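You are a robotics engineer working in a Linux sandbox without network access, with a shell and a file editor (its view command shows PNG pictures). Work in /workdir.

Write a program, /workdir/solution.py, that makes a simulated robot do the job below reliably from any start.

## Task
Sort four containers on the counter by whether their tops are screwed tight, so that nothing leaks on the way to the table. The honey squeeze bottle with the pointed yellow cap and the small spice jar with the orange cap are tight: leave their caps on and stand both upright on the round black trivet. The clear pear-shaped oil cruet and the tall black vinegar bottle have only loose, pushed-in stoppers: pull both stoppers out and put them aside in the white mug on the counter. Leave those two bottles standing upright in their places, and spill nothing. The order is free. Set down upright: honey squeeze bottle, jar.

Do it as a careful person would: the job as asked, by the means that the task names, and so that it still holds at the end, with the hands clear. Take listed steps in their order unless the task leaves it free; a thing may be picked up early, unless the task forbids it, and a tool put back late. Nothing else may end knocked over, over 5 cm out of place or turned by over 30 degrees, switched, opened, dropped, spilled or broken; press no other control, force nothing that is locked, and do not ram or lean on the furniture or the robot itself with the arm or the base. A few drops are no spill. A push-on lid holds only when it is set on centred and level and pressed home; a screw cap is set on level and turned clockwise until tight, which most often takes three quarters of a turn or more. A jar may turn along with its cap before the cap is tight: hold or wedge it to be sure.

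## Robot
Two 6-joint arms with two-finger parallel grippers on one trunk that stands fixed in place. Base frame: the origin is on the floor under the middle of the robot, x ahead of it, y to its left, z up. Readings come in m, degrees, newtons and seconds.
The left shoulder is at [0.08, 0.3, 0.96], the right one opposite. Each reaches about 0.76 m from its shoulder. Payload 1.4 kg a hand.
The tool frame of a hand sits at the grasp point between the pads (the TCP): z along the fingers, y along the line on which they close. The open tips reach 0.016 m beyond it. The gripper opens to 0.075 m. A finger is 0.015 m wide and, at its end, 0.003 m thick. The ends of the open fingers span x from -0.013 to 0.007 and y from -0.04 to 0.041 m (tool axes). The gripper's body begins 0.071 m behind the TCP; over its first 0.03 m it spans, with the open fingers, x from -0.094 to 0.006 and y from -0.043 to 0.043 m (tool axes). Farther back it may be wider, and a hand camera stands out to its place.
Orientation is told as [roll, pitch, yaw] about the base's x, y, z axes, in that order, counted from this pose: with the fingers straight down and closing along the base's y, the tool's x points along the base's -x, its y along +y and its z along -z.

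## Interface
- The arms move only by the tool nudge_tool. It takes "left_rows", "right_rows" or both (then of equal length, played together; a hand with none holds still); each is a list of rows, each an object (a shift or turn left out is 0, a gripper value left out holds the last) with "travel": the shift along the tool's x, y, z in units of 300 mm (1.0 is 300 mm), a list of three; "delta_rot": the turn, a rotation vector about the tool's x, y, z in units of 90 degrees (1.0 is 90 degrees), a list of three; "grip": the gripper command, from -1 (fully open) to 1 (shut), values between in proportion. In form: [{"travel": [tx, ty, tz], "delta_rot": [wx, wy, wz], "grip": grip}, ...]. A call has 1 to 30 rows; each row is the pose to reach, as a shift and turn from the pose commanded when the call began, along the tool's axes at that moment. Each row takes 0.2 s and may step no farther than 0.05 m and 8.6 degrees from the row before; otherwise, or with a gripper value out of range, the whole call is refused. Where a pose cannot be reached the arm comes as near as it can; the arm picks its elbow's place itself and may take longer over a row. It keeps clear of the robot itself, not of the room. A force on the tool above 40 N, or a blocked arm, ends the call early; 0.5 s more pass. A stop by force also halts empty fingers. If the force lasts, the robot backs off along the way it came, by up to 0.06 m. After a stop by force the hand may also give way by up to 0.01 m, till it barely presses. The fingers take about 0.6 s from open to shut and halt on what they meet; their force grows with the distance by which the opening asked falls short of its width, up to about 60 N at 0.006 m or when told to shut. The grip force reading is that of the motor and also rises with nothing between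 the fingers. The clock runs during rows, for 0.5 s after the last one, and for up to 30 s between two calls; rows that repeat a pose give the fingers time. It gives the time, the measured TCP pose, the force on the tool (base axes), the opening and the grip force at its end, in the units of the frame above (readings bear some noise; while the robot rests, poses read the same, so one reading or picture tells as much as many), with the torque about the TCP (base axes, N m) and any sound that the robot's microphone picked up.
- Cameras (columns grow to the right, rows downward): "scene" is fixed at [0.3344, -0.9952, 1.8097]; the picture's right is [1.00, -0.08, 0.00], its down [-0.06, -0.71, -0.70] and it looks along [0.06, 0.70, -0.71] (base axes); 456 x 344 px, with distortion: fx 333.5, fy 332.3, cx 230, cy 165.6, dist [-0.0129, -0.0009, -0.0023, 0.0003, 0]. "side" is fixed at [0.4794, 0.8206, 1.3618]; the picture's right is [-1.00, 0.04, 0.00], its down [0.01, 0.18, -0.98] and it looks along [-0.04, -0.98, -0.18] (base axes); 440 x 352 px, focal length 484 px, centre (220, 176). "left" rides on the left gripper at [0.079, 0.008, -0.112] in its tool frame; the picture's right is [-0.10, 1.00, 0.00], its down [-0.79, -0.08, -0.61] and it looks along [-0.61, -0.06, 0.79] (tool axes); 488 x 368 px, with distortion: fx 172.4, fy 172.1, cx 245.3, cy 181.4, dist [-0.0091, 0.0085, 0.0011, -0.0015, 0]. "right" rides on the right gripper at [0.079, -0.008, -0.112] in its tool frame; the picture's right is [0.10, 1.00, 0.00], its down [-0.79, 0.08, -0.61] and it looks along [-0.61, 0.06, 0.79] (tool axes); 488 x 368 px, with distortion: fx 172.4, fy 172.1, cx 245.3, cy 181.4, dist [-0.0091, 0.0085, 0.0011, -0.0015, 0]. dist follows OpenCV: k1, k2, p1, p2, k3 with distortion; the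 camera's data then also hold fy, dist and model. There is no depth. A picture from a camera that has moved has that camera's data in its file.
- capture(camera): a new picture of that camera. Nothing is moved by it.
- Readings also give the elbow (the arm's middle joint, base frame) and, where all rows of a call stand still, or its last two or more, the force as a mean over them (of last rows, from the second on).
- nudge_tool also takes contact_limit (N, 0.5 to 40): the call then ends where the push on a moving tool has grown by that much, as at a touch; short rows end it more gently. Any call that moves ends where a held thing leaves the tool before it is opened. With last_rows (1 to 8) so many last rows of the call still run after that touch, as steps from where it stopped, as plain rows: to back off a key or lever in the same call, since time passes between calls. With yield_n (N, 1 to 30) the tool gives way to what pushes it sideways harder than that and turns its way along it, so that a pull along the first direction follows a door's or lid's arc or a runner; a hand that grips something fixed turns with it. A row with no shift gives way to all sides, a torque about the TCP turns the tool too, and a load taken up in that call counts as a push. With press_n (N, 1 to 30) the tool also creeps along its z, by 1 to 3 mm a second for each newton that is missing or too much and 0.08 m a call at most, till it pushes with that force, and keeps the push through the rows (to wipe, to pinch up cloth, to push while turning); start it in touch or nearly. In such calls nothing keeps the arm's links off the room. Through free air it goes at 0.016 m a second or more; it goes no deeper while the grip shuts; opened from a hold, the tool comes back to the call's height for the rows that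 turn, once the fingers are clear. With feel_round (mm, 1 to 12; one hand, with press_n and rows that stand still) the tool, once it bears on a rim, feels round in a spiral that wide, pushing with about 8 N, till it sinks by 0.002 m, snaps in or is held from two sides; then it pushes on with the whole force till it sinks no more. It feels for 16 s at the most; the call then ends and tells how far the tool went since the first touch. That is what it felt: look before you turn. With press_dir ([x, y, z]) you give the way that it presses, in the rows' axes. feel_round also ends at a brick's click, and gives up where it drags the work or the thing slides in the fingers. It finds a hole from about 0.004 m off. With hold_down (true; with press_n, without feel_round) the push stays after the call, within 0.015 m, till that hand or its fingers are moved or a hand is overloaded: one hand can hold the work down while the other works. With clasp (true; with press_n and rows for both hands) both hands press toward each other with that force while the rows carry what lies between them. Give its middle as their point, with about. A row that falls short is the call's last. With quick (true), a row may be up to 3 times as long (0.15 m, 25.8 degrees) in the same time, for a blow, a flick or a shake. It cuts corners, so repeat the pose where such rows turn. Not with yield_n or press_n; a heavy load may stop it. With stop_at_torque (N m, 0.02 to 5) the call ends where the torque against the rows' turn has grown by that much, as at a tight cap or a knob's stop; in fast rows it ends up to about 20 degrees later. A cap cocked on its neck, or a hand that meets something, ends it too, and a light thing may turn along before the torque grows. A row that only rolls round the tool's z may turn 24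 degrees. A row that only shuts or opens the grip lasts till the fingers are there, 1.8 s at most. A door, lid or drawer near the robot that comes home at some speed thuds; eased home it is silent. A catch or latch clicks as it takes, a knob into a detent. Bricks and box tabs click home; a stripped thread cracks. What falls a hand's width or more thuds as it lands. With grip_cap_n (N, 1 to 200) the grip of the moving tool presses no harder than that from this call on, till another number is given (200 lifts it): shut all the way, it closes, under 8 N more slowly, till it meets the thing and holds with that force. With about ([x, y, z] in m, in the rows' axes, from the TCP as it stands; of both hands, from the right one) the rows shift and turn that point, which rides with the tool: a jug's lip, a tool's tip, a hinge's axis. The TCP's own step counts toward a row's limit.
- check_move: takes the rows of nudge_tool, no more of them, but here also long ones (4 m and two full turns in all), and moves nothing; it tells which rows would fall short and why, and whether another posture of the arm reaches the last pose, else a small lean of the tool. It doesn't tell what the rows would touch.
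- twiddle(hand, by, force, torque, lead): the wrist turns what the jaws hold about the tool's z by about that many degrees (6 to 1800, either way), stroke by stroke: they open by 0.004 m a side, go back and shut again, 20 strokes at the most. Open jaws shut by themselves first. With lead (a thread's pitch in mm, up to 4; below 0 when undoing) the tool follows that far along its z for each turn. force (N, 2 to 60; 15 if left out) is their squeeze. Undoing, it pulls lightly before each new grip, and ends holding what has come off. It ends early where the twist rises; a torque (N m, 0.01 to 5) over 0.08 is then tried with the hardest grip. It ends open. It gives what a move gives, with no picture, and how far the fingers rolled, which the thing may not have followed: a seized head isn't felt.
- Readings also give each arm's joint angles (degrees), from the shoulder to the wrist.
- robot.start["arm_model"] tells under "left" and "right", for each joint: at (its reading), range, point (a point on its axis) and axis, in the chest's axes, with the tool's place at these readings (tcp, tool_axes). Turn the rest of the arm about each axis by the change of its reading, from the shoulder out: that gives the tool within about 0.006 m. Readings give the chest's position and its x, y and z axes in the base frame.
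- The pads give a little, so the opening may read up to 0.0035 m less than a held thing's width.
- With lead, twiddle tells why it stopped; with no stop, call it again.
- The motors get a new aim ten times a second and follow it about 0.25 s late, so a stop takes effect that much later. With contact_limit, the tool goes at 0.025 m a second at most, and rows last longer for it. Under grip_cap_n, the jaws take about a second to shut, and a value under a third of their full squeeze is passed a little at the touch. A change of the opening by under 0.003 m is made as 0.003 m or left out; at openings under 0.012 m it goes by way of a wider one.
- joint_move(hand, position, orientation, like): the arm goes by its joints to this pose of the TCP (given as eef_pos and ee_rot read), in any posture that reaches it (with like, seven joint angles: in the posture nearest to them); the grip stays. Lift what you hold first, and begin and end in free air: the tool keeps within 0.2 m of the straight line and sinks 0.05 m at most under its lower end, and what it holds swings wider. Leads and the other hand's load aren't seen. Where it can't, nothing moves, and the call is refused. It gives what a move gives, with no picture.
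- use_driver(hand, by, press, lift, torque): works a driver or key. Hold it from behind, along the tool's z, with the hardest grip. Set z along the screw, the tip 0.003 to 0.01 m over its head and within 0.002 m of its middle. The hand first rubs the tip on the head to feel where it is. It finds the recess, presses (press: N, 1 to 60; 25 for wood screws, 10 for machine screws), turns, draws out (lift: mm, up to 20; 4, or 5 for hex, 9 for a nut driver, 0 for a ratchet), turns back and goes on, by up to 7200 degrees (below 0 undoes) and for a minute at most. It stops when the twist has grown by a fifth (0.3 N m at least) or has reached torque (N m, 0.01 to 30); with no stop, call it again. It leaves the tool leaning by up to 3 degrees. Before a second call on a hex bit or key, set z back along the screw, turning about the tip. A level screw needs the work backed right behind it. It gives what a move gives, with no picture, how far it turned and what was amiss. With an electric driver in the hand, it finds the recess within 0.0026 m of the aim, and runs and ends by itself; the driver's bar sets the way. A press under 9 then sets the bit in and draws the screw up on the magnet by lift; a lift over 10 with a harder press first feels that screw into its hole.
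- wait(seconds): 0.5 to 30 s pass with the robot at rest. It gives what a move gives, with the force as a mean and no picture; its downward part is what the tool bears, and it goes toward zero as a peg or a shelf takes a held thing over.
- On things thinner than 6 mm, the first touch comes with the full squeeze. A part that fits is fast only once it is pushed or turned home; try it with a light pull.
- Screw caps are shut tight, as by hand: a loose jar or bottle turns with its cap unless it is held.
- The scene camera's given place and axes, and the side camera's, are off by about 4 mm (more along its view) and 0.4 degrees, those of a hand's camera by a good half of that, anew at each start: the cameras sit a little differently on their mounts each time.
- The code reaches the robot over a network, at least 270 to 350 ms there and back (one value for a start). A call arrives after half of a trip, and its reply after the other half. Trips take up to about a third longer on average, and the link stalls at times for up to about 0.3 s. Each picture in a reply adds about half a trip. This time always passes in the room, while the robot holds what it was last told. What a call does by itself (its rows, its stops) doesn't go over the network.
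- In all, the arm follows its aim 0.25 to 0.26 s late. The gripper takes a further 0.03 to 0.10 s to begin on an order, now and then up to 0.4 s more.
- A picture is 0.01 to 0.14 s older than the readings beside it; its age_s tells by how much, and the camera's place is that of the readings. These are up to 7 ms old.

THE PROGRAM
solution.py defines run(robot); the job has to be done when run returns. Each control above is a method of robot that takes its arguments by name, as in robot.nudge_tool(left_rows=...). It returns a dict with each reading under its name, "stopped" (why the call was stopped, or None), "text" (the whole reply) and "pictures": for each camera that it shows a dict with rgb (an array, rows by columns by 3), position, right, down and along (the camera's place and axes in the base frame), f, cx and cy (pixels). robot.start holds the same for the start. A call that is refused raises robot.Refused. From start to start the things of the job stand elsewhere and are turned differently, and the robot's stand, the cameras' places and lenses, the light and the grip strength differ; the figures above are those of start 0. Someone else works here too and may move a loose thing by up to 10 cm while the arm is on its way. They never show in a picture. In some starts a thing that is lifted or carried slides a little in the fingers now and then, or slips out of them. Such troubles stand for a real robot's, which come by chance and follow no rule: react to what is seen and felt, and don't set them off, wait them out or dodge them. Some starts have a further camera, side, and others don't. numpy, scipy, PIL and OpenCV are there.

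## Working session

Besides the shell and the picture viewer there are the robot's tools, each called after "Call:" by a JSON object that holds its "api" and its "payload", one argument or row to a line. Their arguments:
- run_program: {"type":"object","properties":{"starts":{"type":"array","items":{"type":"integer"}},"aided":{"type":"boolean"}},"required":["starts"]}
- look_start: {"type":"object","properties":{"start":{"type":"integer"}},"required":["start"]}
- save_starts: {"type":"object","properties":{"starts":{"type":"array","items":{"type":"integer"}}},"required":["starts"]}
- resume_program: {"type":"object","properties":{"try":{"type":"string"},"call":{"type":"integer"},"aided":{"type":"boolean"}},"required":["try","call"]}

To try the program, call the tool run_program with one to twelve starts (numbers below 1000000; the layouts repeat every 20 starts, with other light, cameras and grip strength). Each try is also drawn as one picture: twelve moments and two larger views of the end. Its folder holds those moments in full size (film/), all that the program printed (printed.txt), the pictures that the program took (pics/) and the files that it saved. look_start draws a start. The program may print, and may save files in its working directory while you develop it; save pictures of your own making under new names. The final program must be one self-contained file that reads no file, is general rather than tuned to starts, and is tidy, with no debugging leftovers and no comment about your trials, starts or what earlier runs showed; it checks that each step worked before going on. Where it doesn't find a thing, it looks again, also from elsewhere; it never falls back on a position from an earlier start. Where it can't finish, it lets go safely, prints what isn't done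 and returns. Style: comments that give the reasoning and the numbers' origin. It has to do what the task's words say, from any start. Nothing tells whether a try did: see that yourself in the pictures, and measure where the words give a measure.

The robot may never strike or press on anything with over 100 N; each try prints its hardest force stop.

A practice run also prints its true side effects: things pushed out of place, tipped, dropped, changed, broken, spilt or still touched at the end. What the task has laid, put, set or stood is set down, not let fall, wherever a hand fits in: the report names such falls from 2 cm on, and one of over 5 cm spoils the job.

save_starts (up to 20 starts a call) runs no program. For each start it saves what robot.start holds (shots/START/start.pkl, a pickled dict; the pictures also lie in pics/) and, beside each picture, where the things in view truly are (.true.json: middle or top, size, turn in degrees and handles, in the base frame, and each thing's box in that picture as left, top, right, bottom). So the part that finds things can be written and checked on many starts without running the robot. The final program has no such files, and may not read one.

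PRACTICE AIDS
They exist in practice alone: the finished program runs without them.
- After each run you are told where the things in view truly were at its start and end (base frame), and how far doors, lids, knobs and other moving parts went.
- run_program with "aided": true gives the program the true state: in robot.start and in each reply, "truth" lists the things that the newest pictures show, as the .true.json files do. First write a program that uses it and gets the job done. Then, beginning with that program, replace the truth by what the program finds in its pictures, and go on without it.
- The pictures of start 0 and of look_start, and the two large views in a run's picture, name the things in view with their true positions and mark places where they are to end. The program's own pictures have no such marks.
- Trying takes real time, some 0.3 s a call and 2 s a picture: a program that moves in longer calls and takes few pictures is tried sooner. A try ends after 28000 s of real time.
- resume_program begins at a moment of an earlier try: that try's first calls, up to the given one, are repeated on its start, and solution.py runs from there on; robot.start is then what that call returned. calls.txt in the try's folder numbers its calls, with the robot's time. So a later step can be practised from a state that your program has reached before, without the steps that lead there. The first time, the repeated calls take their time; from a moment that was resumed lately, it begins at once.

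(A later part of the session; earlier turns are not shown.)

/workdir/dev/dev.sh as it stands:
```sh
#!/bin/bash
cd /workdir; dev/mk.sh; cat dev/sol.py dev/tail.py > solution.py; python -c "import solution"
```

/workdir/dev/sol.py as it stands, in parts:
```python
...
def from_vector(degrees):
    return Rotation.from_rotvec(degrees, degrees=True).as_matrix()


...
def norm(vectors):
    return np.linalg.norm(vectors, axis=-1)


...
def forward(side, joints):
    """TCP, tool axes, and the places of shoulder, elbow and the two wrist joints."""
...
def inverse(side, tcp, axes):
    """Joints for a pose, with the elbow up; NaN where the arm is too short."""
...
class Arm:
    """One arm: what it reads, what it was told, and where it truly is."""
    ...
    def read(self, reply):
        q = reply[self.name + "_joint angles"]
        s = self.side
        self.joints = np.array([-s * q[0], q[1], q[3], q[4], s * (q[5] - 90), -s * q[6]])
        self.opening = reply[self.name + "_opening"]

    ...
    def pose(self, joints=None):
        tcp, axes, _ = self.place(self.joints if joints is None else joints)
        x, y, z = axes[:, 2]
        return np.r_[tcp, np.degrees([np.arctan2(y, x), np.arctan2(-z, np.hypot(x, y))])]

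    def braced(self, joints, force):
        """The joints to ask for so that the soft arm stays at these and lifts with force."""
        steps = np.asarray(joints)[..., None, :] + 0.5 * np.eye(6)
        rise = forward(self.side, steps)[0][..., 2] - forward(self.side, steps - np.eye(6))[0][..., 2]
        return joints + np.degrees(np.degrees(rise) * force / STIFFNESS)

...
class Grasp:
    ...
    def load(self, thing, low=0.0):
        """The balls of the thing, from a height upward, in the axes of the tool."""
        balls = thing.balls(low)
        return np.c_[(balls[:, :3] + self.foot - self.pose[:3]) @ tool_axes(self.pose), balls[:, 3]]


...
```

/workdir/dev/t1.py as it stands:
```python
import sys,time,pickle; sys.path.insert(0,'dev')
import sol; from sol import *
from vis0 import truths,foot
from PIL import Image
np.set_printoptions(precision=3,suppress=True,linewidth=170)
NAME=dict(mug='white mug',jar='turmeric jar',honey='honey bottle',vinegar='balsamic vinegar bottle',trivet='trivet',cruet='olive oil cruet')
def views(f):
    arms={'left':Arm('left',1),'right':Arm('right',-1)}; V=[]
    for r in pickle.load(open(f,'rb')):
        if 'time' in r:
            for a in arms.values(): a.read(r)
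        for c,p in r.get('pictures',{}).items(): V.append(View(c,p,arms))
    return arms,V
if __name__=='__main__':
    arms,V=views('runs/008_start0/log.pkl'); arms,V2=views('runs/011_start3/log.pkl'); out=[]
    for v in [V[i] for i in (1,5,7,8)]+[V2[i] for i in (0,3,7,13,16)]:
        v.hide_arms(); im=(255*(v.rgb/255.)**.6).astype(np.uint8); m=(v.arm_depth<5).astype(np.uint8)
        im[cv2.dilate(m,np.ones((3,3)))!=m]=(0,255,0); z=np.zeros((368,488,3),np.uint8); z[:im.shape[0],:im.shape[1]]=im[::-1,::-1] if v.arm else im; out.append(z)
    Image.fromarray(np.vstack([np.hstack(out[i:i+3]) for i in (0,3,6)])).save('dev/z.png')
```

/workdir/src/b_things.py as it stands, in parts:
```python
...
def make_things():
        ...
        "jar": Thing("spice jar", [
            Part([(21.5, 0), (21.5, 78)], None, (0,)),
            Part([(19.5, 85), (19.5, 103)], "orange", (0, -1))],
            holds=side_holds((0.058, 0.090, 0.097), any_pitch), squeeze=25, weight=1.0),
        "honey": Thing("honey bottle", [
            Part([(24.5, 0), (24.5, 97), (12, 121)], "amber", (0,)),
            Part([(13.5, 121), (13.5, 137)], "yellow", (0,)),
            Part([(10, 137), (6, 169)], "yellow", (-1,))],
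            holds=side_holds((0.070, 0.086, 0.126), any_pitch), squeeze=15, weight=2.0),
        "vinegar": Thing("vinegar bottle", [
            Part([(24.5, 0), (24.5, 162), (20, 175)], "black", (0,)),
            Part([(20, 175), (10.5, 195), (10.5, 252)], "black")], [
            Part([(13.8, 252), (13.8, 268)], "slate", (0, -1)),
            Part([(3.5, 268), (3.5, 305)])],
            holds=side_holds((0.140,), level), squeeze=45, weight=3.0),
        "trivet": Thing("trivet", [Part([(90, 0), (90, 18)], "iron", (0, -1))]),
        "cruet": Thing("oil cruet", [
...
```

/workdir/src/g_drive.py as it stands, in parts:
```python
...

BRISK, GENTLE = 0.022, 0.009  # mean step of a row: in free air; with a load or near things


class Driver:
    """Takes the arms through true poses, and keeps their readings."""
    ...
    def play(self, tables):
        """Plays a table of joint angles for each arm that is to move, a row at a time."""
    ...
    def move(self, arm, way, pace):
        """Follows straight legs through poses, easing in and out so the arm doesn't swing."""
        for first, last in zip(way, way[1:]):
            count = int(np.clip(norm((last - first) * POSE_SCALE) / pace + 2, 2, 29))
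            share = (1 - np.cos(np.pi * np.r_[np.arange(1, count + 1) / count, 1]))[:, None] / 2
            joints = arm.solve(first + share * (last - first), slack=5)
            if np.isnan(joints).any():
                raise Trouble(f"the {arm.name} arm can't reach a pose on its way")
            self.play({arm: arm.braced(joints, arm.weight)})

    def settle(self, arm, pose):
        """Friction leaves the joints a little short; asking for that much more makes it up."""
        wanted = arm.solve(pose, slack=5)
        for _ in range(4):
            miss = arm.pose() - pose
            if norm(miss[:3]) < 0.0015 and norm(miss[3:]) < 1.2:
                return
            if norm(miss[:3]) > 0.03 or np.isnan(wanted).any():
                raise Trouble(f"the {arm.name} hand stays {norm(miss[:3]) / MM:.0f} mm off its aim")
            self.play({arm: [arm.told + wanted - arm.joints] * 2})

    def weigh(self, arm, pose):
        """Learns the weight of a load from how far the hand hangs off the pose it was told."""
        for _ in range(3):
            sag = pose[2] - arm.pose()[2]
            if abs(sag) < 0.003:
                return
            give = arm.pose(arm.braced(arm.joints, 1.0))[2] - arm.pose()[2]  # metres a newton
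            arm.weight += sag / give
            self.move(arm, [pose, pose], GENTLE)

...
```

Call:
{"api": "run_program", "payload": {
  "starts": [0,4],
  "aided": true
}}

```text
start 0: the program ran to its end; ended at 365 s after 201 calls; force stops 0; side effects: none; picture: runs/012_start0/film.png
truly, at the start (base frame, m): honey bottle middle [0.563, -0.388, 0.997], turned 94.0 degrees; trivet top [0.483, -0.575, 0.948], turned -148.0 degrees; turmeric jar middle [0.539, -0.254, 0.98], turned 28.0 degrees; olive oil cruet middle [0.571, 0.113, 1.047], turned -157.0 degrees; olive oil cruet stopper middle [0.571, 0.113, 1.184], turned -157.0 degrees; white mug middle [0.402, -0.361, 0.981], turned 15.0 degrees; balsamic vinegar bottle middle [0.557, -0.175, 1.062], turned -144.0 degrees; balsamic vinegar bottle stopper middle [0.557, -0.175, 1.21], turned -144.0 degrees; trivet middle [0.483, -0.575, 0.939], turned -148.0 degrees; rear right burner knob middle [0.308, 0.424, 0.774], turned to 0.0 degrees (shut 0.0, open 180.0); front right burner knob middle [0.308, 0.511, 0.774], turned to 0.0 degrees (shut 0.0, open 180.0); honey bottle cap middle [0.563, -0.388, 1.075], turned 94.0 degrees; turmeric jar cap middle [0.539, -0.254, 1.024], turned 28.0 degrees; right burner grate middle [0.65, 0.401, 0.917], turned -90.0 degrees; far right drawer middle [0.568, -0.503, 0.806], slid to 0.0 (shut 0.0, open 0.38); rear middle burner knob middle [0.308, 0.663, 0.774], turned to 0.0 degrees (shut 0.0, open 180.0)
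truly, at the end (base frame, m): honey bottle middle [0.511, -0.591, 1.015], turned 26.0 degrees; trivet top [0.483, -0.575, 0.948], turned -148.0 degrees; turmeric jar middle [0.455, -0.557, 0.998], turned -70.0 degrees; olive oil cruet middle [0.57, 0.113, 1.047], turned -156.0 degrees; olive oil cruet stopper middle [0.426, -0.352, 1.003], turned 113.0 degrees; white mug middle [0.402, -0.361, 0.981], turned 15.0 degrees; balsamic vinegar bottle middle [0.556, -0.174, 1.063], turned -144.0 degrees; turmeric jar cap middle [0.455, -0.557, 1.042], turned -70.0 degrees; honey bottle cap middle [0.511, -0.591, 1.093], turned 26.0 degrees; microwave door button middle [0.617, -0.291, 1.389], turned to -0.0 degrees (shut 0.0, open 12.0); trivet middle [0.483, -0.575, 0.939], turned -148.0 degrees; microwave start button middle [0.609, -0.319, 1.437], slid to -0.0 (shut 0.0, open 0.002); microwave stop button middle [0.609, -0.279, 1.437], slid to -0.0 (shut 0.0, open 0.002); microwave time dial middle [0.602, -0.299, 1.499], turned to 0.0 degrees (shut 0.0, open 330.0)
truly, parts that move: rear right burner knob turns from 0 (shut) to 180 (open) degrees: 0 at the start, 0 to 0 on the way, 0 at the end; front right burner knob turns from 0 (shut) to 180 (open) degrees: 0 at the start, 0 to 0 on the way, 0 at the end; far right drawer slides from 0 (shut) to 380 (open) mm: 0 at the start, 0 to 0 on the way, 0 at the end; rear middle burner knob turns from 0 (shut) to 180 (open) degrees: 0 at the start, 0 to 0 on the way, 0 at the end; microwave door button turns from 0 (shut) to 12 (open) degrees: -0 at the start, -0 to -0 on the way, -0 at the end; right top drawer slides from 0 (shut) to 380 (open) mm: 0 at the start, 0 to 0 on the way, 0 at the end; left browning dial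 turns from -125 (shut) to 125 (open) degrees: 25 at the start, 25 to 25 on the way, 25 at the end; right browning dial turns from -125 (shut) to 125 (open) degrees: 25 at the start, 25 to 25 on the way, 25 at the end

start 4: the program ran to its end; ended at 319 s after 190 calls; force stops 0; side effects: none; picture: runs/012_start4/film.png
truly, at the start (base frame, m): honey bottle middle [0.554, -0.299, 0.997], turned -177.0 degrees; trivet top [0.489, -0.529, 0.948], turned -150.0 degrees; turmeric jar middle [0.594, -0.07, 0.98], turned 69.0 degrees; olive oil cruet middle [0.423, 0.167, 1.047], turned -47.0 degrees; olive oil cruet stopper middle [0.423, 0.167, 1.184], turned -47.0 degrees; white mug middle [0.411, -0.169, 0.981], turned -86.0 degrees; balsamic vinegar bottle middle [0.45, -0.043, 1.062], turned -78.0 degrees; balsamic vinegar bottle stopper middle [0.45, -0.043, 1.21], turned -78.0 degrees; trivet middle [0.489, -0.529, 0.939], turned -150.0 degrees; rear right burner knob middle [0.308, 0.474, 0.774], turned to 0.0 degrees (shut 0.0, open 180.0); honey bottle cap middle [0.554, -0.299, 1.075], turned -177.0 degrees; front right burner knob middle [0.308, 0.561, 0.774], turned to 0.0 degrees (shut 0.0, open 180.0); right burner grate middle [0.65, 0.451, 0.917], turned -90.0 degrees; far right drawer middle [0.568, -0.453, 0.806], slid to 0.0 (shut 0.0, open 0.38)
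truly, at the end (base frame, m): honey bottle middle [0.517, -0.546, 1.015], turned 148.0 degrees; trivet top [0.489, -0.529, 0.948], turned -150.0 degrees; turmeric jar middle [0.454, -0.51, 0.998], turned -12.0 degrees; olive oil cruet middle [0.422, 0.167, 1.047], turned -47.0 degrees; white mug middle [0.411, -0.169, 0.981], turned -86.0 degrees; balsamic vinegar bottle middle [0.45, -0.043, 1.062], turned -78.0 degrees; turmeric jar cap middle [0.454, -0.51, 1.042], turned -12.0 degrees; honey bottle cap middle [0.517, -0.546, 1.093], turned 148.0 degrees; trivet middle [0.489, -0.529, 0.939], turned -150.0 degrees; microwave door button middle [0.617, -0.241, 1.389], turned to -0.0 degrees (shut 0.0, open 12.0); microwave start button middle [0.609, -0.269, 1.437], slid to -0.0 (shut 0.0, open 0.002); microwave stop button middle [0.609, -0.229, 1.437], slid to -0.0 (shut 0.0, open 0.002)
truly, parts that move: rear right burner knob turns from 0 (shut) to 180 (open) degrees: 0 at the start, 0 to 0 on the way, 0 at the end; front right burner knob turns from 0 (shut) to 180 (open) degrees: 0 at the start, 0 to 0 on the way, 0 at the end; far right drawer slides from 0 (shut) to 380 (open) mm: 0 at the start, 0 to 0 on the way, 0 at the end; microwave door button turns from 0 (shut) to 12 (open) degrees: -0 at the start, -0 to -0 on the way, -0 at the end; right top drawer slides from 0 (shut) to 380 (open) mm: 0 at the start, 0 to 0 on the way, 0 at the end; left browning dial turns from -125 (shut) to 125 (open) degrees: 25 at the start, 25 to 25 on the way, 25 at the end; right browning dial turns from -125 (shut) to 125 (open) degrees: 25 at the start, 25 to 25 on the way, 25 at the end; microwave stop button slides from 0 (shut) to 2 (open) mm: -0 at the start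, -0 to -0 on the way, -0 at the end
```

```bash
cd /workdir; cat runs/012_start0/trace.txt; tail -1 runs/012_start4/trace.txt; du -sh runs/012_start0
```

```text
   grip[1] l 0 None -> 0.0
   grip[2] r 0 None -> 0.0
   move[6] l 1 [0.31 0.09 1.15] [ 0. 40.] miss [-2.2  2.9 -2.9  0.6  0.7] w0.00 o0.0
   move[8] l 1 [0.29 0.3  1.18] [ 0. 48.] miss [ 0.7 -0.5 -1.1  0.2 -0.4] w0.00 o0.0
   move[9] r 1 [ 0.31 -0.09  1.15] [ 0. 40.] miss [-0.7 -3.4 -1.4 -0.1  0.8] w0.00 o0.0
   move[11] r 1 [ 0.29 -0.3   1.18] [ 0. 48.] miss [ 2.3  0.4 -0.1 -0.4 -0. ] w0.00 o0.0
survey mug [2,-2,0] jar [4,-1,0] hon [3,-1,0] vin [3,0,0] tri [1,-3,0] cru [3,2,0] edge 0.358 handle 195.0 195.0
[13] uncork vinegar bottle
[13] take vinegar bottle l h140 y-51 p0 m24
   grip[14] l 0.075 None -> 0.0747
   move[15] l 1 [ 0.514 -0.118  1.07 ] [-51.   0.] miss [0.8 5.2 1.4 0.6 0.3] w0.00 o74.7
   look[18]  mug [1,-1,0] jar [4,0,0] hon [2,0,0] vin [2,0,0] cru [2,2,0]
   locate vinegar bottle [-0.8  0.1  0.1]
   move[20] l 2 [ 0.562 -0.179  1.07 ] [-51.   0.] miss [ 0.5  4.5  4.9  0.1 -0.8] w0.00 o74.7
   settle[24] [-0.  -0.5 -1.1 -0.   0.3]
   look[27]  mug [0,-1,0] jar [4,-1,0] hon [2,-1,0] vin [2,0,0] cru [2,2,0]
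   locate vinegar bottle [1.  2.7 0.5]
   settle[31] [-0.1 -0.5 -2.6 -0.4  0.4]
   grip[32] l 0 45 -> 0.0498
[32] pull vinegar bottle left r h257 y44 p16 m24
   grip[33] r 0.06 None -> 0.0599
   move[34] r 1 [ 0.506 -0.227  1.187] [44. 16.] miss [-1.3  1.6 -1.5 -0.1  0.7] w0.00 o59.9
   look[37]  mug [0,-1,0] jar [4,-1,0] hon [1,-1,0] vin [2,0,0] cru [1,2,0]
   locate vinegar bottle [-4.2  2.8  1.8]
   move[39] r 2 [ 0.558 -0.169  1.189] [44. 16.] miss [-2.7 -1.3 -1.2  0.3  0.3] w0.00 o59.9
   settle[40] [ 0.1 -0.   0.7  0.2  0. ]
   look[43]  mug [0,-1,0] jar [4,-1,0] hon [2,-1,0] vin [2,0,0] cru [2,2,0]
   locate vinegar bottle [-6.9  3.1  1.6]
   settle[47] [-0.9  0.4 -1.7 -0.   0.3]
   grip[48] r 0 60 -> 0.0258
  !! 53 ['heard: pop']
[54] stow right
   move[55] r 1 [ 0.413 -0.357  1.082] [-9. 45.] miss [ 1.8  2.9  4.6  0.5 -0.9] w0.00 o25.8
   look[58]  mug [0,-2,0] jar [5,-1,0] hon [3,-1,0] vin [5,-1,0] TILT1 cru [2,2,0]
   locate mug [-0.4 -0.7 -0.2]
   move[59] r 1 [ 0.413 -0.358  1.042] [-9. 45.] miss [ 0.7  0.2 -2.7  0.   0.5] w0.00 o25.8
   settle[60] [ 0.1  0.6  0.3 -0.  -0. ]
  !! 61 ['heard: thud']
   grip[61] r 0.036 None -> 0.0357
   move[62] r 1 [ 0.413 -0.357  1.082] [-9. 45.] miss [-1.7  1.  -0.6  0.1 -0.2] w0.00 o35.7
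   move[63] r 1 [ 0.29 -0.3   1.18] [ 0. 48.] miss [ 3.5  0.2 -2.9  0.1  0.5] w0.00 o35.7
[63] let_go left
   grip[64] l 0.069 None -> 0.0688
   move[65] l 1 [ 0.514 -0.115  1.071] [-51.   0.] miss [ 0.4 -3.1 -7.2  0.1  0.8] w0.00 o68.8
   look[68]  mug [0,-2,0] jar [4,0,0] hon [3,-1,0] vin [4,0,0] cru [3,2,0]
   move[69] l 1 [0.29 0.3  1.18] [ 0. 48.] miss [ 1.1  0.4  0.2  0.1 -0.3] w0.00 o68.8
   look[73]  mug [1,-1,0] jar [5,0,0] hon [3,0,0] vin [4,0,0] tri [3,-4,0] cru [3,3,0]
[73] uncork oil cruet
[73] take oil cruet l h115 y-50 p0 m24
   grip[74] l 0.075 None -> 0.0747
   move[75] l 1 [0.526 0.172 1.045] [-50.   0.] miss [-1.8 -1.  -1.9  0.3  0.5] w0.00 o74.7
   look[78]  mug [0,-1,0] jar [5,-1,0] hon [4,-1,0] vin [4,0,0] cru [4,2,0]
   locate oil cruet [ 2.1 -3.6 -0.8]
   move[80] l 2 [0.581 0.107 1.044] [-50.   0.] miss [-1.8  1.4  3.   0.2 -0.3] w0.00 o74.7
   settle[81] [ 1.3  0.4  0.  -0.   0. ]
   look[84]  mug [0,-1,0] jar [6,0,0] hon [4,-1,0] vin [5,0,0] cru [3,2,0]
   locate oil cruet [-0.2 -2.3 -0.1]
   settle[88] [-0.7 -0.4  1.2 -0.1 -0.2]
   grip[89] l 0 45 -> 0.0431
[89] pull oil cruet left r h228 y61 p0 m24
   grip[90] r 0.06 None -> 0.0599
   move[91] r 1 [0.538 0.05  1.158] [61.  0.] miss [ 0.3 -4.5 -0.1 -0.8  0.4] w0.00 o59.9
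   look[94]  mug [0,-1,0] jar [5,0,0] hon [4,-1,0] vin [4,0,0] cru [4,2,0] TILT1
   locate oil cruet [-3.8 -0.7  0.9]
   move[96] r 2 [0.572 0.118 1.159] [61.  0.] miss [-1.  -1.2  6.1  0.1 -0.5] w0.00 o59.9
   settle[100] [-0.   0.2 -0.7 -0.   0.2]
   look[103]  mug [0,-1,0] jar [6,0,0] hon [4,-1,0] vin [4,0,0] cru [4,3,0] TILT1
   locate oil cruet [-5.5  2.5 -0. ]
   settle[104] [ 0.6 -0.3  1.1 -0.  -0.1]
   grip[105] r 0 60 -> 0.0236
  !! 108 ['heard: pop']
[109] stow right
   move[111] r 1 [ 0.413 -0.357  1.082] [-9. 45.] miss [ 0.1  1.9 -0.5  0.2  0.1] w0.00 o23.6
   look[114]  mug [0,-1,0] jar [5,0,0] hon [4,0,0] vin [4,0,0] tri [2,-3,0] cru [4,2,0]
   locate mug [ 0.3 -1.4 -0. ]
   move[115] r 1 [ 0.413 -0.358  1.042] [-9. 45.] miss [ 0.1 -1.4 -0.6 -0.3  0.6] w0.00 o23.6
   settle[116] [-0.3 -0.3  0.  -0.2  0. ]
   grip[117] r 0.036 None -> 0.0355
   move[118] r 1 [ 0.413 -0.357  1.082] [-9. 45.] miss [-0.2 -0.1 -0.8  0.  -0.1] w0.00 o35.5
   move[119] r 1 [ 0.29 -0.3   1.18] [ 0. 48.] miss [ 3.   0.2 -4.  -0.3  0.4] w0.00 o35.5
[119] let_go left
   grip[120] l 0.096 None -> 0.075
   move[121] l 1 [0.526 0.169 1.045] [-50.   0.] miss [ 3.  -0.1 -3.7  0.1  0.5] w0.00 o75.0
   look[124]  mug [0,-1,0] jar [5,0,0] hon [3,0,0] vin [4,0,0] tri [1,-2,0] cru [4,2,0]
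   move[125] l 1 [0.29 0.3  1.18] [ 0. 48.] miss [ 1.8 -1.5 -1.2 -0.2 -0.3] w0.00 o75.0
   look[129]  mug [1,-1,0] jar [6,-1,0] hon [4,-1,0] vin [4,0,0] tri [1,-1,0] cru [4,2,0]
[129] deliver honey bottle
[129] take honey bottle r h70 y35 p22 m19
   grip[130] r 0.075 None -> 0.0745
   move[131] r 1 [ 0.531 -0.414  1.07 ] [35. 22.] miss [-1.3  1.2  2.6 -0.2  0.2] w0.00 o74.5
   look[134]  mug [0,-2,0] jar [4,-1,0] hon [2,0,0] vin [3,-1,0] tri [0,1,0] cru [3,0,0]
   locate honey bottle [-1.1 -0.1  0.8]
   move[136] r 2 [ 0.569 -0.385  1.001] [35. 22.] miss [-0.3 -0.4  6.4  0.2 -0.6] w0.00 o74.5
   settle[137] [ 0.6 -0.8  0.6 -0.3  0.1]
   look[140]  mug [0,-2,0] jar [4,-1,0] hon [2,0,0] vin [3,-2,0] tri [0,0,0] cru [3,-1,0]
   locate honey bottle [0.1 1.4 0.5]
   settle[144] [-0.3 -0.7 -3.9 -0.1  0.2]
   grip[145] r 0 15 -> 0.0485
[145] carry honey bottle r h70 y35 p22 m19 r h70 y-33 p22 m21
   move[146] r 1 [ 0.57  -0.383  1.031] [35. 22.] miss [ 2.6 -0.5 -6.3 -0.  -0.2] w2.00 o48.5
   move[147] r 1 [ 0.57  -0.383  1.031] [35. 22.] miss [ 4.7 -1.8  1.1 -0.2 -0.7] w2.86 o48.5
   move[148] r 1 [ 0.519 -0.598  1.031] [-33.  22.] miss [ 3.5  0.1 19.5  0.4 -3.3] w2.86 o48.5
   look[151]  mug [0,-2,0] jar [3,-1,0] hon [-4,-1,-20] TILT3 vin [3,-2,0] tri [1,2,0] cru [2,-1,0]
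   settle[153] [-0.2 -0.5 -1.  -0.1  0.4]
   move[154] r 1 [ 0.519 -0.598  1.018] [-33.  22.] miss [ 5.7 -3.2 19.3  0.  -3. ] w2.86 o48.5
   move[155] r 1 [ 0.519 -0.598  1.018] [-33.  22.] miss [-3.   2.4 -3.5  0.   1.3] w-1.00 o48.5
[156] let_go right
   grip[157] r 0.069 None -> 0.0693
   move[158] r 1 [ 0.451 -0.554  1.018] [-33.  22.] miss [ 2.1 -1.  -3.3 -0.1  0.7] w0.00 o69.3
   look[161]  mug [0,-1,0] jar [3,0,0] hon [1,-2,0] vin [3,-1,0] tri [1,2,0] cru [3,0,0]
   move[162] r 1 [ 0.29 -0.3   1.18] [ 0. 48.] miss [ 1.  -0.3  0.   0.4 -0.1] w0.00 o69.3
   look[166]  mug [0,-1,0] jar [3,0,0] hon [1,-1,0] vin [3,-1,0] tri [1,0,0] cru [3,0,0]
[166] deliver spice jar
[166] take spice jar r h58 y65 p38 m15
   grip[167] r 0.075 None -> 0.075
   move[168] r 1 [ 0.524 -0.294  1.058] [65. 38.] miss [-0.8 -0.3  2.9 -0.7  0.4] w0.00 o75.0
   look[171]  mug [0,-1,0] jar [3,0,0] hon [1,0,0] vin [3,-1,0] cru [3,0,0]
   locate spice jar [-0.5  1.7  0.6]
   move[173] r 2 [ 0.544 -0.247  0.989] [65. 38.] miss [ 1.2 -0.7 -2.3  0.4 -0.2] w0.00 o75.0
   settle[175] [-0.3 -0.1 -0.7 -0.2  0.4]
   look[178]  mug [0,-1,0] jar [2,0,0] hon [1,-1,0] vin [2,-1,0] cru [3,0,0]
   locate spice jar [-0.7  1.7  0.1]
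   settle[178] [ 0.5 -0.5 -0.3 -0.3  0.5]
   grip[179] r 0 25 -> 0.042
[179] carry spice jar r h58 y65 p38 m15 r h58 y-33 p38 m20
   move[180] r 1 [ 0.543 -0.247  1.019] [65. 38.] miss [-0.1 -1.1  0.3 -0.6  0.3] w1.00 o42.0
   move[181] r 1 [ 0.528 -0.389  1.019] [57. 38.] miss [-1.5  0.6  1.1 -0.1  0.4] w1.00 o42.0
   move[182] r 1 [ 0.446 -0.557  1.019] [-18.  38.] miss [ 1.   1.2 -6.1  0.8  0.9] w1.00 o42.0
   move[183] r 1 [ 0.46  -0.559  1.019] [-33.  38.] miss [-2.6  1.1 -0.7  0.4  0.5] w1.00 o42.0
   look[186]  mug [0,-1,0] jar [3,2,4] TILT2 hon [1,-1,0] vin [3,-1,0] tri [0,2,0] cru [3,0,0]
   settle[188] [ 1.1 -0.6 -0.5 -0.2 -0.1]
   move[189] r 1 [ 0.46  -0.559  1.006] [-33.  38.] miss [-0.4 -0.2  3.2 -0.1  0.1] w1.00 o42.0
   move[190] r 1 [ 0.46  -0.559  1.006] [-33.  38.] miss [-1.   0.2  1.7 -0.1  0.3] w-1.00 o42.0
[191] let_go right
   grip[192] r 0.063 None -> 0.0629
   move[193] r 1 [ 0.393 -0.516  1.006] [-33.  38.] miss [ 2.1 -0.7 -0.3 -0.1  0.5] w0.00 o62.9
   look[196]  mug [0,0,0] jar [1,-2,0] hon [1,-1,0] vin [3,-1,0] tri [0,2,0] cru [3,0,0]
   move[197] r 1 [ 0.29 -0.3   1.18] [ 0. 48.] miss [ 0.7  0.1 -1.8  0.5 -0.1] w0.00 o62.9
   look[201]  mug [-1,-1,0] jar [1,-1,0] hon [1,-1,0] vin [2,-1,0] tri [0,2,0] cru [3,0,0]
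calls 202 real 426 cpu 41
calls 191 real 385 cpu 42
66M	runs/012_start0
```

View /workdir/runs/012_start0/film.png

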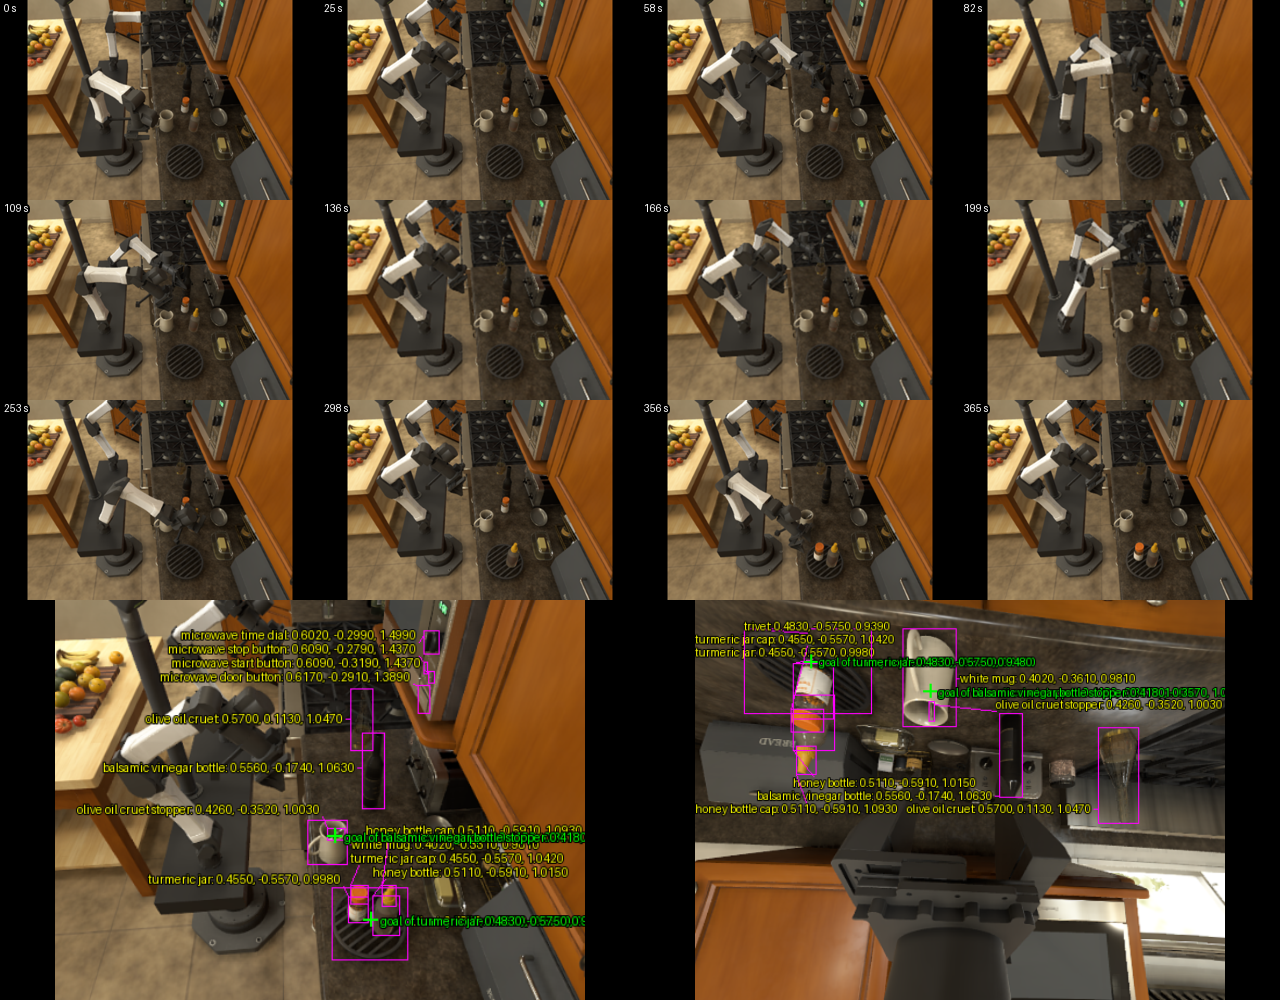

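```bash
cd /workdir; cat > dev/fr.py <<'E'
from t1 import *
def series(f):
    L=pickle.load(open(f,'rb')); arms={'left':Arm('left',1),'right':Arm('right',-1)}; cmd={}; out=[]
    for n,a in arms.items(): a.read(L[0][2]); cmd[n]=forward(a.side,a.joints)[:2]
    for i,(k,kw,r) in enumerate(L):
        if k!='nudge_tool': continue
        for n,a in arms.items():
            q0=a.joints; a.read(r)
            if n+'_rows' in kw and 'travel' in kw[n+'_rows'][-1]:
                p,R=cmd[n]; T=[inverse(a.side,p,R)]
                for row in kw[n+'_rows']:
                    c=p+R@np.array(row['travel'])*0.3,R@from_vector(np.array(row['delta_rot'])*90); T.append(inverse(a.side,*c))
                cmd[n]=c; out.append((i,n,np.array(T),q0,a.joints,a.opening))
                if r['stopped'] or 'out of reach' in r['text']: cmd[n]=forward(a.side,a.joints)[:2]
    return out
if __name__=='__main__':
    np.set_printoptions(precision=1,suppress=True,linewidth=200,sign=' ',floatmode='fixed')
    for i,n,T,q0,q,o in series(sys.argv[1]):
        if int(sys.argv[2])<=i<=int(sys.argv[3]): print(i,n[0],len(T)-1,'dtold',T[-1]-T[0],'dq',q-q0,'q-told',q-T[-1])
E
python dev/fr.py runs/012_start0/log.pkl 14 47;python dev/fr.py runs/012_start0/log.pkl 134 156
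```

```text
15 l 28 dtold [ -39.1   48.3   15.3 -112.1  -11.4   -0.0] dq [ -38.5   47.8   15.3 -111.1  -11.5    0.6] q-told [ 0.3 -0.8  0.5  0.6  0.3  0.3]
19 l 3 dtold [-0.1 -1.1  1.4 -0.5  0.0  0.1] dq [-0.2 -0.1  0.9 -0.9 -0.1  0.0] q-told [ 0.2  0.3 -0.0  0.1  0.1  0.2]
20 l 11 dtold [ -1.7  18.3 -29.9  11.6   1.7  -0.0] dq [ -1.5  17.1 -28.6  10.3   1.2   0.0] q-told [ 0.4 -0.9  1.3 -1.2 -0.3  0.2]
21 l 2 dtold [-0.4  0.9 -1.3  1.2  0.3 -0.2] dq [-0.5  0.9 -1.5  1.6  0.2 -0.3] q-told [ 0.2 -1.0  1.1 -0.7 -0.4  0.2]
22 l 2 dtold [ 0.1  0.0  0.2 -0.4  0.1  0.1] dq [-0.1  0.3 -0.5  0.1  0.4  0.0] q-told [ 0.0 -0.7  0.4 -0.2 -0.1  0.1]
23 l 2 dtold [ 0.2 -0.3  0.7 -0.5 -0.3  0.1] dq [ 0.2 -0.1  0.0  0.0  0.0  0.0] q-told [-0.0 -0.6 -0.3  0.4  0.2  0.0]
24 l 2 dtold [ 0.0 -0.2  0.7 -0.5 -0.3  0.1] dq [ 0.0  0.0  0.4 -0.1 -0.3  0.0] q-told [-0.0 -0.4 -0.6  0.8  0.2 -0.0]
28 l 2 dtold [ 0.4 -0.2  0.3 -0.5 -0.4  0.2] dq [ 0.2  0.0  1.0 -1.3 -0.1  0.2] q-told [-0.3 -0.1  0.0 -0.0  0.4 -0.1]
29 l 2 dtold [ 0.2 -0.2 -0.7  0.8 -0.3  0.0] dq [ 0.2  0.0  0.0  0.1 -0.2 -0.1] q-told [-0.3  0.1  0.7 -0.8  0.5 -0.2]
30 l 2 dtold [ 0.0 -0.2 -0.7  0.7 -0.1  0.1] dq [ 0.0  0.0 -0.6  1.0  0.0  0.0] q-told [-0.3  0.4  0.8 -0.5  0.6 -0.3]
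31 l 2 dtold [ 0.0 -0.2 -0.1 -0.3 -0.1  0.1] dq [ 0.1  0.0 -0.3  0.1 -0.6  0.0] q-told [-0.2  0.6  0.6 -0.1  0.1 -0.4]
34 r 17 dtold [ -6.5  25.5   1.6 -52.0  47.2 -18.8] dq [ -6.4  25.1   1.8 -51.0  46.9 -19.0] q-told [ 0.4  0.0 -0.3  1.0 -0.6  0.0]
38 r 3 dtold [ 0.3 -1.5  1.4 -0.4 -0.4  0.1] dq [ 0.0 -0.6  0.7 -0.5  0.0  0.0] q-told [ 0.0  0.9 -1.0  0.9 -0.2 -0.1]
39 r 11 dtold [  8.3  13.3 -15.4  -0.6  -7.7   4.1] dq [  8.1  11.9 -13.8  -1.2  -7.2   3.7] q-told [-0.2 -0.5  0.6  0.4  0.3 -0.5]
40 r 2 dtold [ 0.2  0.5 -0.6 -0.4 -0.3  0.5] dq [ 0.1  0.7 -1.1  0.0 -0.1  0.6] q-told [-0.2 -0.2  0.1  0.7  0.6 -0.4]
44 r 2 dtold [ 0.1 -0.9  1.4 -0.6 -0.2 -0.1] dq [ 0.2 -0.2  1.3 -1.2 -0.5  0.0] q-told [-0.2  0.4 -0.0  0.2  0.3 -0.3]
45 r 2 dtold [-0.1 -0.7  0.1  0.6  0.3 -0.1] dq [ 0.0 -0.5  0.0  0.0  0.0  0.0] q-told [-0.1  0.6 -0.1 -0.4  0.1 -0.2]
46 r 2 dtold [-0.1 -0.2  0.1  0.6  0.3 -0.1] dq [ 0.0 -0.1  0.1  0.9  0.1  0.0] q-told [ 0.0  0.7 -0.1 -0.1 -0.1 -0.1]
47 r 2 dtold [-0.1 -0.1 -0.0 -0.3  0.2 -0.1] dq [ 0.0 -0.2  0.3 -0.2  0.0  0.0] q-told [ 0.1  0.6  0.2  0.1 -0.3  0.0]
135 r 3 dtold [-0.6 -1.5  1.6  0.4  0.4 -0.6] dq [-0.6 -0.2  0.8  0.1  0.4 -0.5] q-told [ 0.1  0.9 -1.0  0.3 -0.4  0.3]
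136 r 12 dtold [  5.8   6.3   8.4 -19.6  -4.5   6.1] dq [  5.5   5.0   8.9 -19.5  -3.5   5.5] q-told [-0.2 -0.4 -0.5  0.4  0.6 -0.3]
137 r 2 dtold [ 0.2  0.4  0.5 -0.4 -0.6  0.3] dq [ 0.2  0.4  0.3 -0.3 -0.9  0.2] q-told [-0.2 -0.4 -0.6  0.5  0.3 -0.5]
141 r 2 dtold [ 0.2 -0.2  0.6 -0.4  0.2  0.3] dq [ 0.2  0.1  0.5 -0.4 -0.1  0.2] q-told [-0.1 -0.1 -0.8  0.5  0.0 -0.5]
142 r 2 dtold [-0.0 -0.3  0.1 -0.0  0.3  0.1] dq [ 0.0 -0.1  0.0  0.0  0.1  0.3] q-told [-0.1  0.2 -0.9  0.6 -0.1 -0.3]
143 r 2 dtold [-0.0 -0.2  0.1 -0.0  0.2 -0.2] dq [ 0.0  0.0  0.1  0.0  0.0 -0.3] q-told [-0.0  0.4 -0.9  0.6 -0.3 -0.3]
144 r 2 dtold [-0.0 -0.2  0.0 -0.0  0.2  0.1] dq [-0.1  0.0  0.4 -0.4  0.0  0.4] q-told [-0.1  0.6 -0.5  0.3 -0.5 -0.0]
146 r 6 dtold [-0.0 -1.4 -6.9  5.6  0.5 -0.4] dq [ 0.1 -0.7 -5.2  5.2  0.0  0.0] q-told [ 0.0  1.3  1.3 -0.1 -0.7  0.3]
147 r 3 dtold [ 0.0 -0.3 -0.2 -0.7  0.3 -0.0] dq [-0.1  0.0 -1.2  0.4  0.2  0.0] q-told [-0.1  1.6  0.3  1.0 -0.9  0.3]
148 r 30 dtold [-10.5  -6.1  11.8 -21.3 -52.8  29.9] dq [-10.3  -7.9  12.3 -20.9 -51.6  29.2] q-told [ 0.2 -0.1  0.8  1.4  0.3 -0.4]
152 r 2 dtold [-0.1  1.2  0.1  1.9 -0.3  0.5] dq [ 0.0  1.4 -0.2  1.7 -0.3  0.7] q-told [ 0.3  0.0  0.5  1.2  0.3 -0.2]
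153 r 2 dtold [-0.1 -0.2  0.3  0.2  0.0 -0.2] dq [-0.2  0.0  0.0  0.7  0.0  0.0] q-told [ 0.2  0.2  0.2  1.7  0.2 -0.1]
154 r 4 dtold [ 0.3 -0.4  1.7 -5.0  0.2 -0.3] dq [ 0.1  0.0  1.2 -4.6  0.0 -0.1] q-told [ 0.0  0.6 -0.4  2.1  0.0  0.1]
155 r 3 dtold [ 0.0  1.5  1.2  4.5  0.1  0.1] dq [ 0.0  0.2  1.4  2.7  0.0  0.1] q-told [ 0.0 -0.6 -0.2  0.2 -0.0  0.1]
156 r 4 dtold [ 0.0 -0.6 -0.2  0.2 -0.0  0.1] dq [ 0.0  0.0 -0.1  0.0  0.0  0.0] q-told [-0.0  0.0 -0.1 -0.0  0.0 -0.0]
```

```bash
cd /workdir; cat > dev/fr2.py <<'E'
from fr import *
for f in sys.argv[1:]:
    S=[x for x in series(f) if len(x[2])>7 and (x[5]>0.055 or x[5]<0.037)]
    D=np.array([x[2][-1]-x[2][-5] for x in S]); R=np.array([x[4]-x[2][-1] for x in S]); A=np.array([x[2][-1]-x[2][0] for x in S])
    for j in range(6):
        m=(abs(A[:,j])>3)&(abs(D[:,j])>0.2); M=np.c_[-np.sign(D[m,j]),np.ones(m.sum())]; c=np.linalg.lstsq(M,R[m,j],rcond=None)[0]
        print(j+1,m.sum(),c.round(2),(R[m,j]-M@c).std().round(2),end=' | ')
    print()
E
python dev/fr2.py runs/012_start0/log.pkl runs/012_start4/log.pkl; grep -E "carry|w[1-9]|w-1|pop|thud|pull|60 ->" runs/012_start4/trace.txt
```

```text
1 21 [0.23 0.08] 0.19 | 2 29 [0.46 0.12] 0.29 | 3 28 [ 0.46 -0.02] 0.32 | 4 32 [0.48 0.04] 0.28 | 5 19 [ 0.31 -0.02] 0.28 | 6 11 [ 0.23 -0.08] 0.21 | 
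1 21 [ 0.16 -0.07] 0.19 | 2 29 [ 0.35 -0.05] 0.26 | 3 31 [0.48 0.2 ] 0.31 | 4 31 [ 0.45 -0.06] 0.31 | 5 18 [0.32 0.08] 0.21 | 6 11 [0.38 0.06] 0.2 | 
[26] pull vinegar bottle right l h257 y-64 p16 m24
   grip[40] l 0 60 -> 0.0258
  !! 44 ['heard: pop']
  !! 60 ['heard: thud']
[83] pull oil cruet left r h228 y67 p16 m24
   grip[102] r 0 60 -> 0.0241
  !! 103 ['heard: pop']
[136] carry honey bottle r h70 y7 p22 m24 r h70 y-28 p22 m21
   move[137] r 1 [ 0.561 -0.3    1.031] [ 7. 22.] miss [ 2.6  0.2 -1.3  0.1 -0.7] w2.00 o47.6
   move[138] r 1 [ 0.524 -0.55   1.031] [-28.  22.] miss [ 1.5  1.9  7.8  0.5 -1.6] w2.00 o47.6
   move[143] r 1 [ 0.524 -0.55   1.018] [-28.  22.] miss [ 2.2 -1.4 13.9 -0.  -1.8] w2.00 o47.6
   move[144] r 1 [ 0.524 -0.55   1.018] [-28.  22.] miss [-1.   0.   1.  -0.1  0.1] w-1.00 o47.3
[168] carry spice jar r h97 y53 p22 m18 r h97 y-28 p22 m16
   move[169] r 1 [ 0.601 -0.061  1.058] [53. 22.] miss [ 0.8 -1.1 -6.8  0.1  0.3] w1.00 o37.4
   move[170] r 1 [ 0.601 -0.061  1.058] [53. 22.] miss [ 1.6 -1.  -1.9  0.   0.1] w1.71 o37.4
   move[171] r 1 [ 0.464 -0.517  1.058] [-28.  22.] miss [ 0.2  2.8  2.3  0.6 -0.6] w1.71 o37.4
   move[178] r 1 [ 0.464 -0.517  1.045] [-28.  22.] miss [ 1.7  0.1  7.4  0.1 -1. ] w1.71 o37.4
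   move[179] r 1 [ 0.464 -0.517  1.045] [-28.  22.] miss [0.  1.9 0.1 0.2 0.2] w-1.00 o37.4
```

```bash
cd /workdir; python - <<'E'
p='src/g_drive.py'; s=open(p).read()
s=s.replace('''near things

''','''near things
FRICTION = np.array([0.2, 0.4, 0.47, 0.47, 0.3, 0.3])  # by how much a moving joint trails

''',1)
s=s.replace('''            self.play({arm: arm.braced(joints, arm.weight)})
''','''            steps = np.diff(joints, axis=0, prepend=[arm.joints])
            steps[-2:] = steps[-3]  # the last way of each joint counts while it comes to rest
            self.play({arm: arm.braced(joints, arm.weight) + FRICTION * np.tanh(steps / 0.05)})
''')
s=s.replace('''        for _ in range(4):
            miss = arm.pose() - pose
            if norm(miss[:3]) < 0.0015 and norm(miss[3:]) < 1.2:''','''        for _ in range(5):
            miss = arm.pose() - pose
            if norm(miss[:3]) < 0.0025 and norm(miss[3:]) < 1.5:''')
s=s.replace("if abs(sag) < 0.003:","if abs(sag) < 0.006:")
s=s.replace("arm.weight += sag / give","arm.weight += 0.7 * sag / give  # the rest is friction")
open(p,'w').write(s)
p='src/b_things.py'; s=open(p).read()
s=s.replace("squeeze=15, weight=2.0","squeeze=15, weight=1.3")
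open(p,'w').write(s)
E
dev/dev.sh
```

```text
(no output)
```

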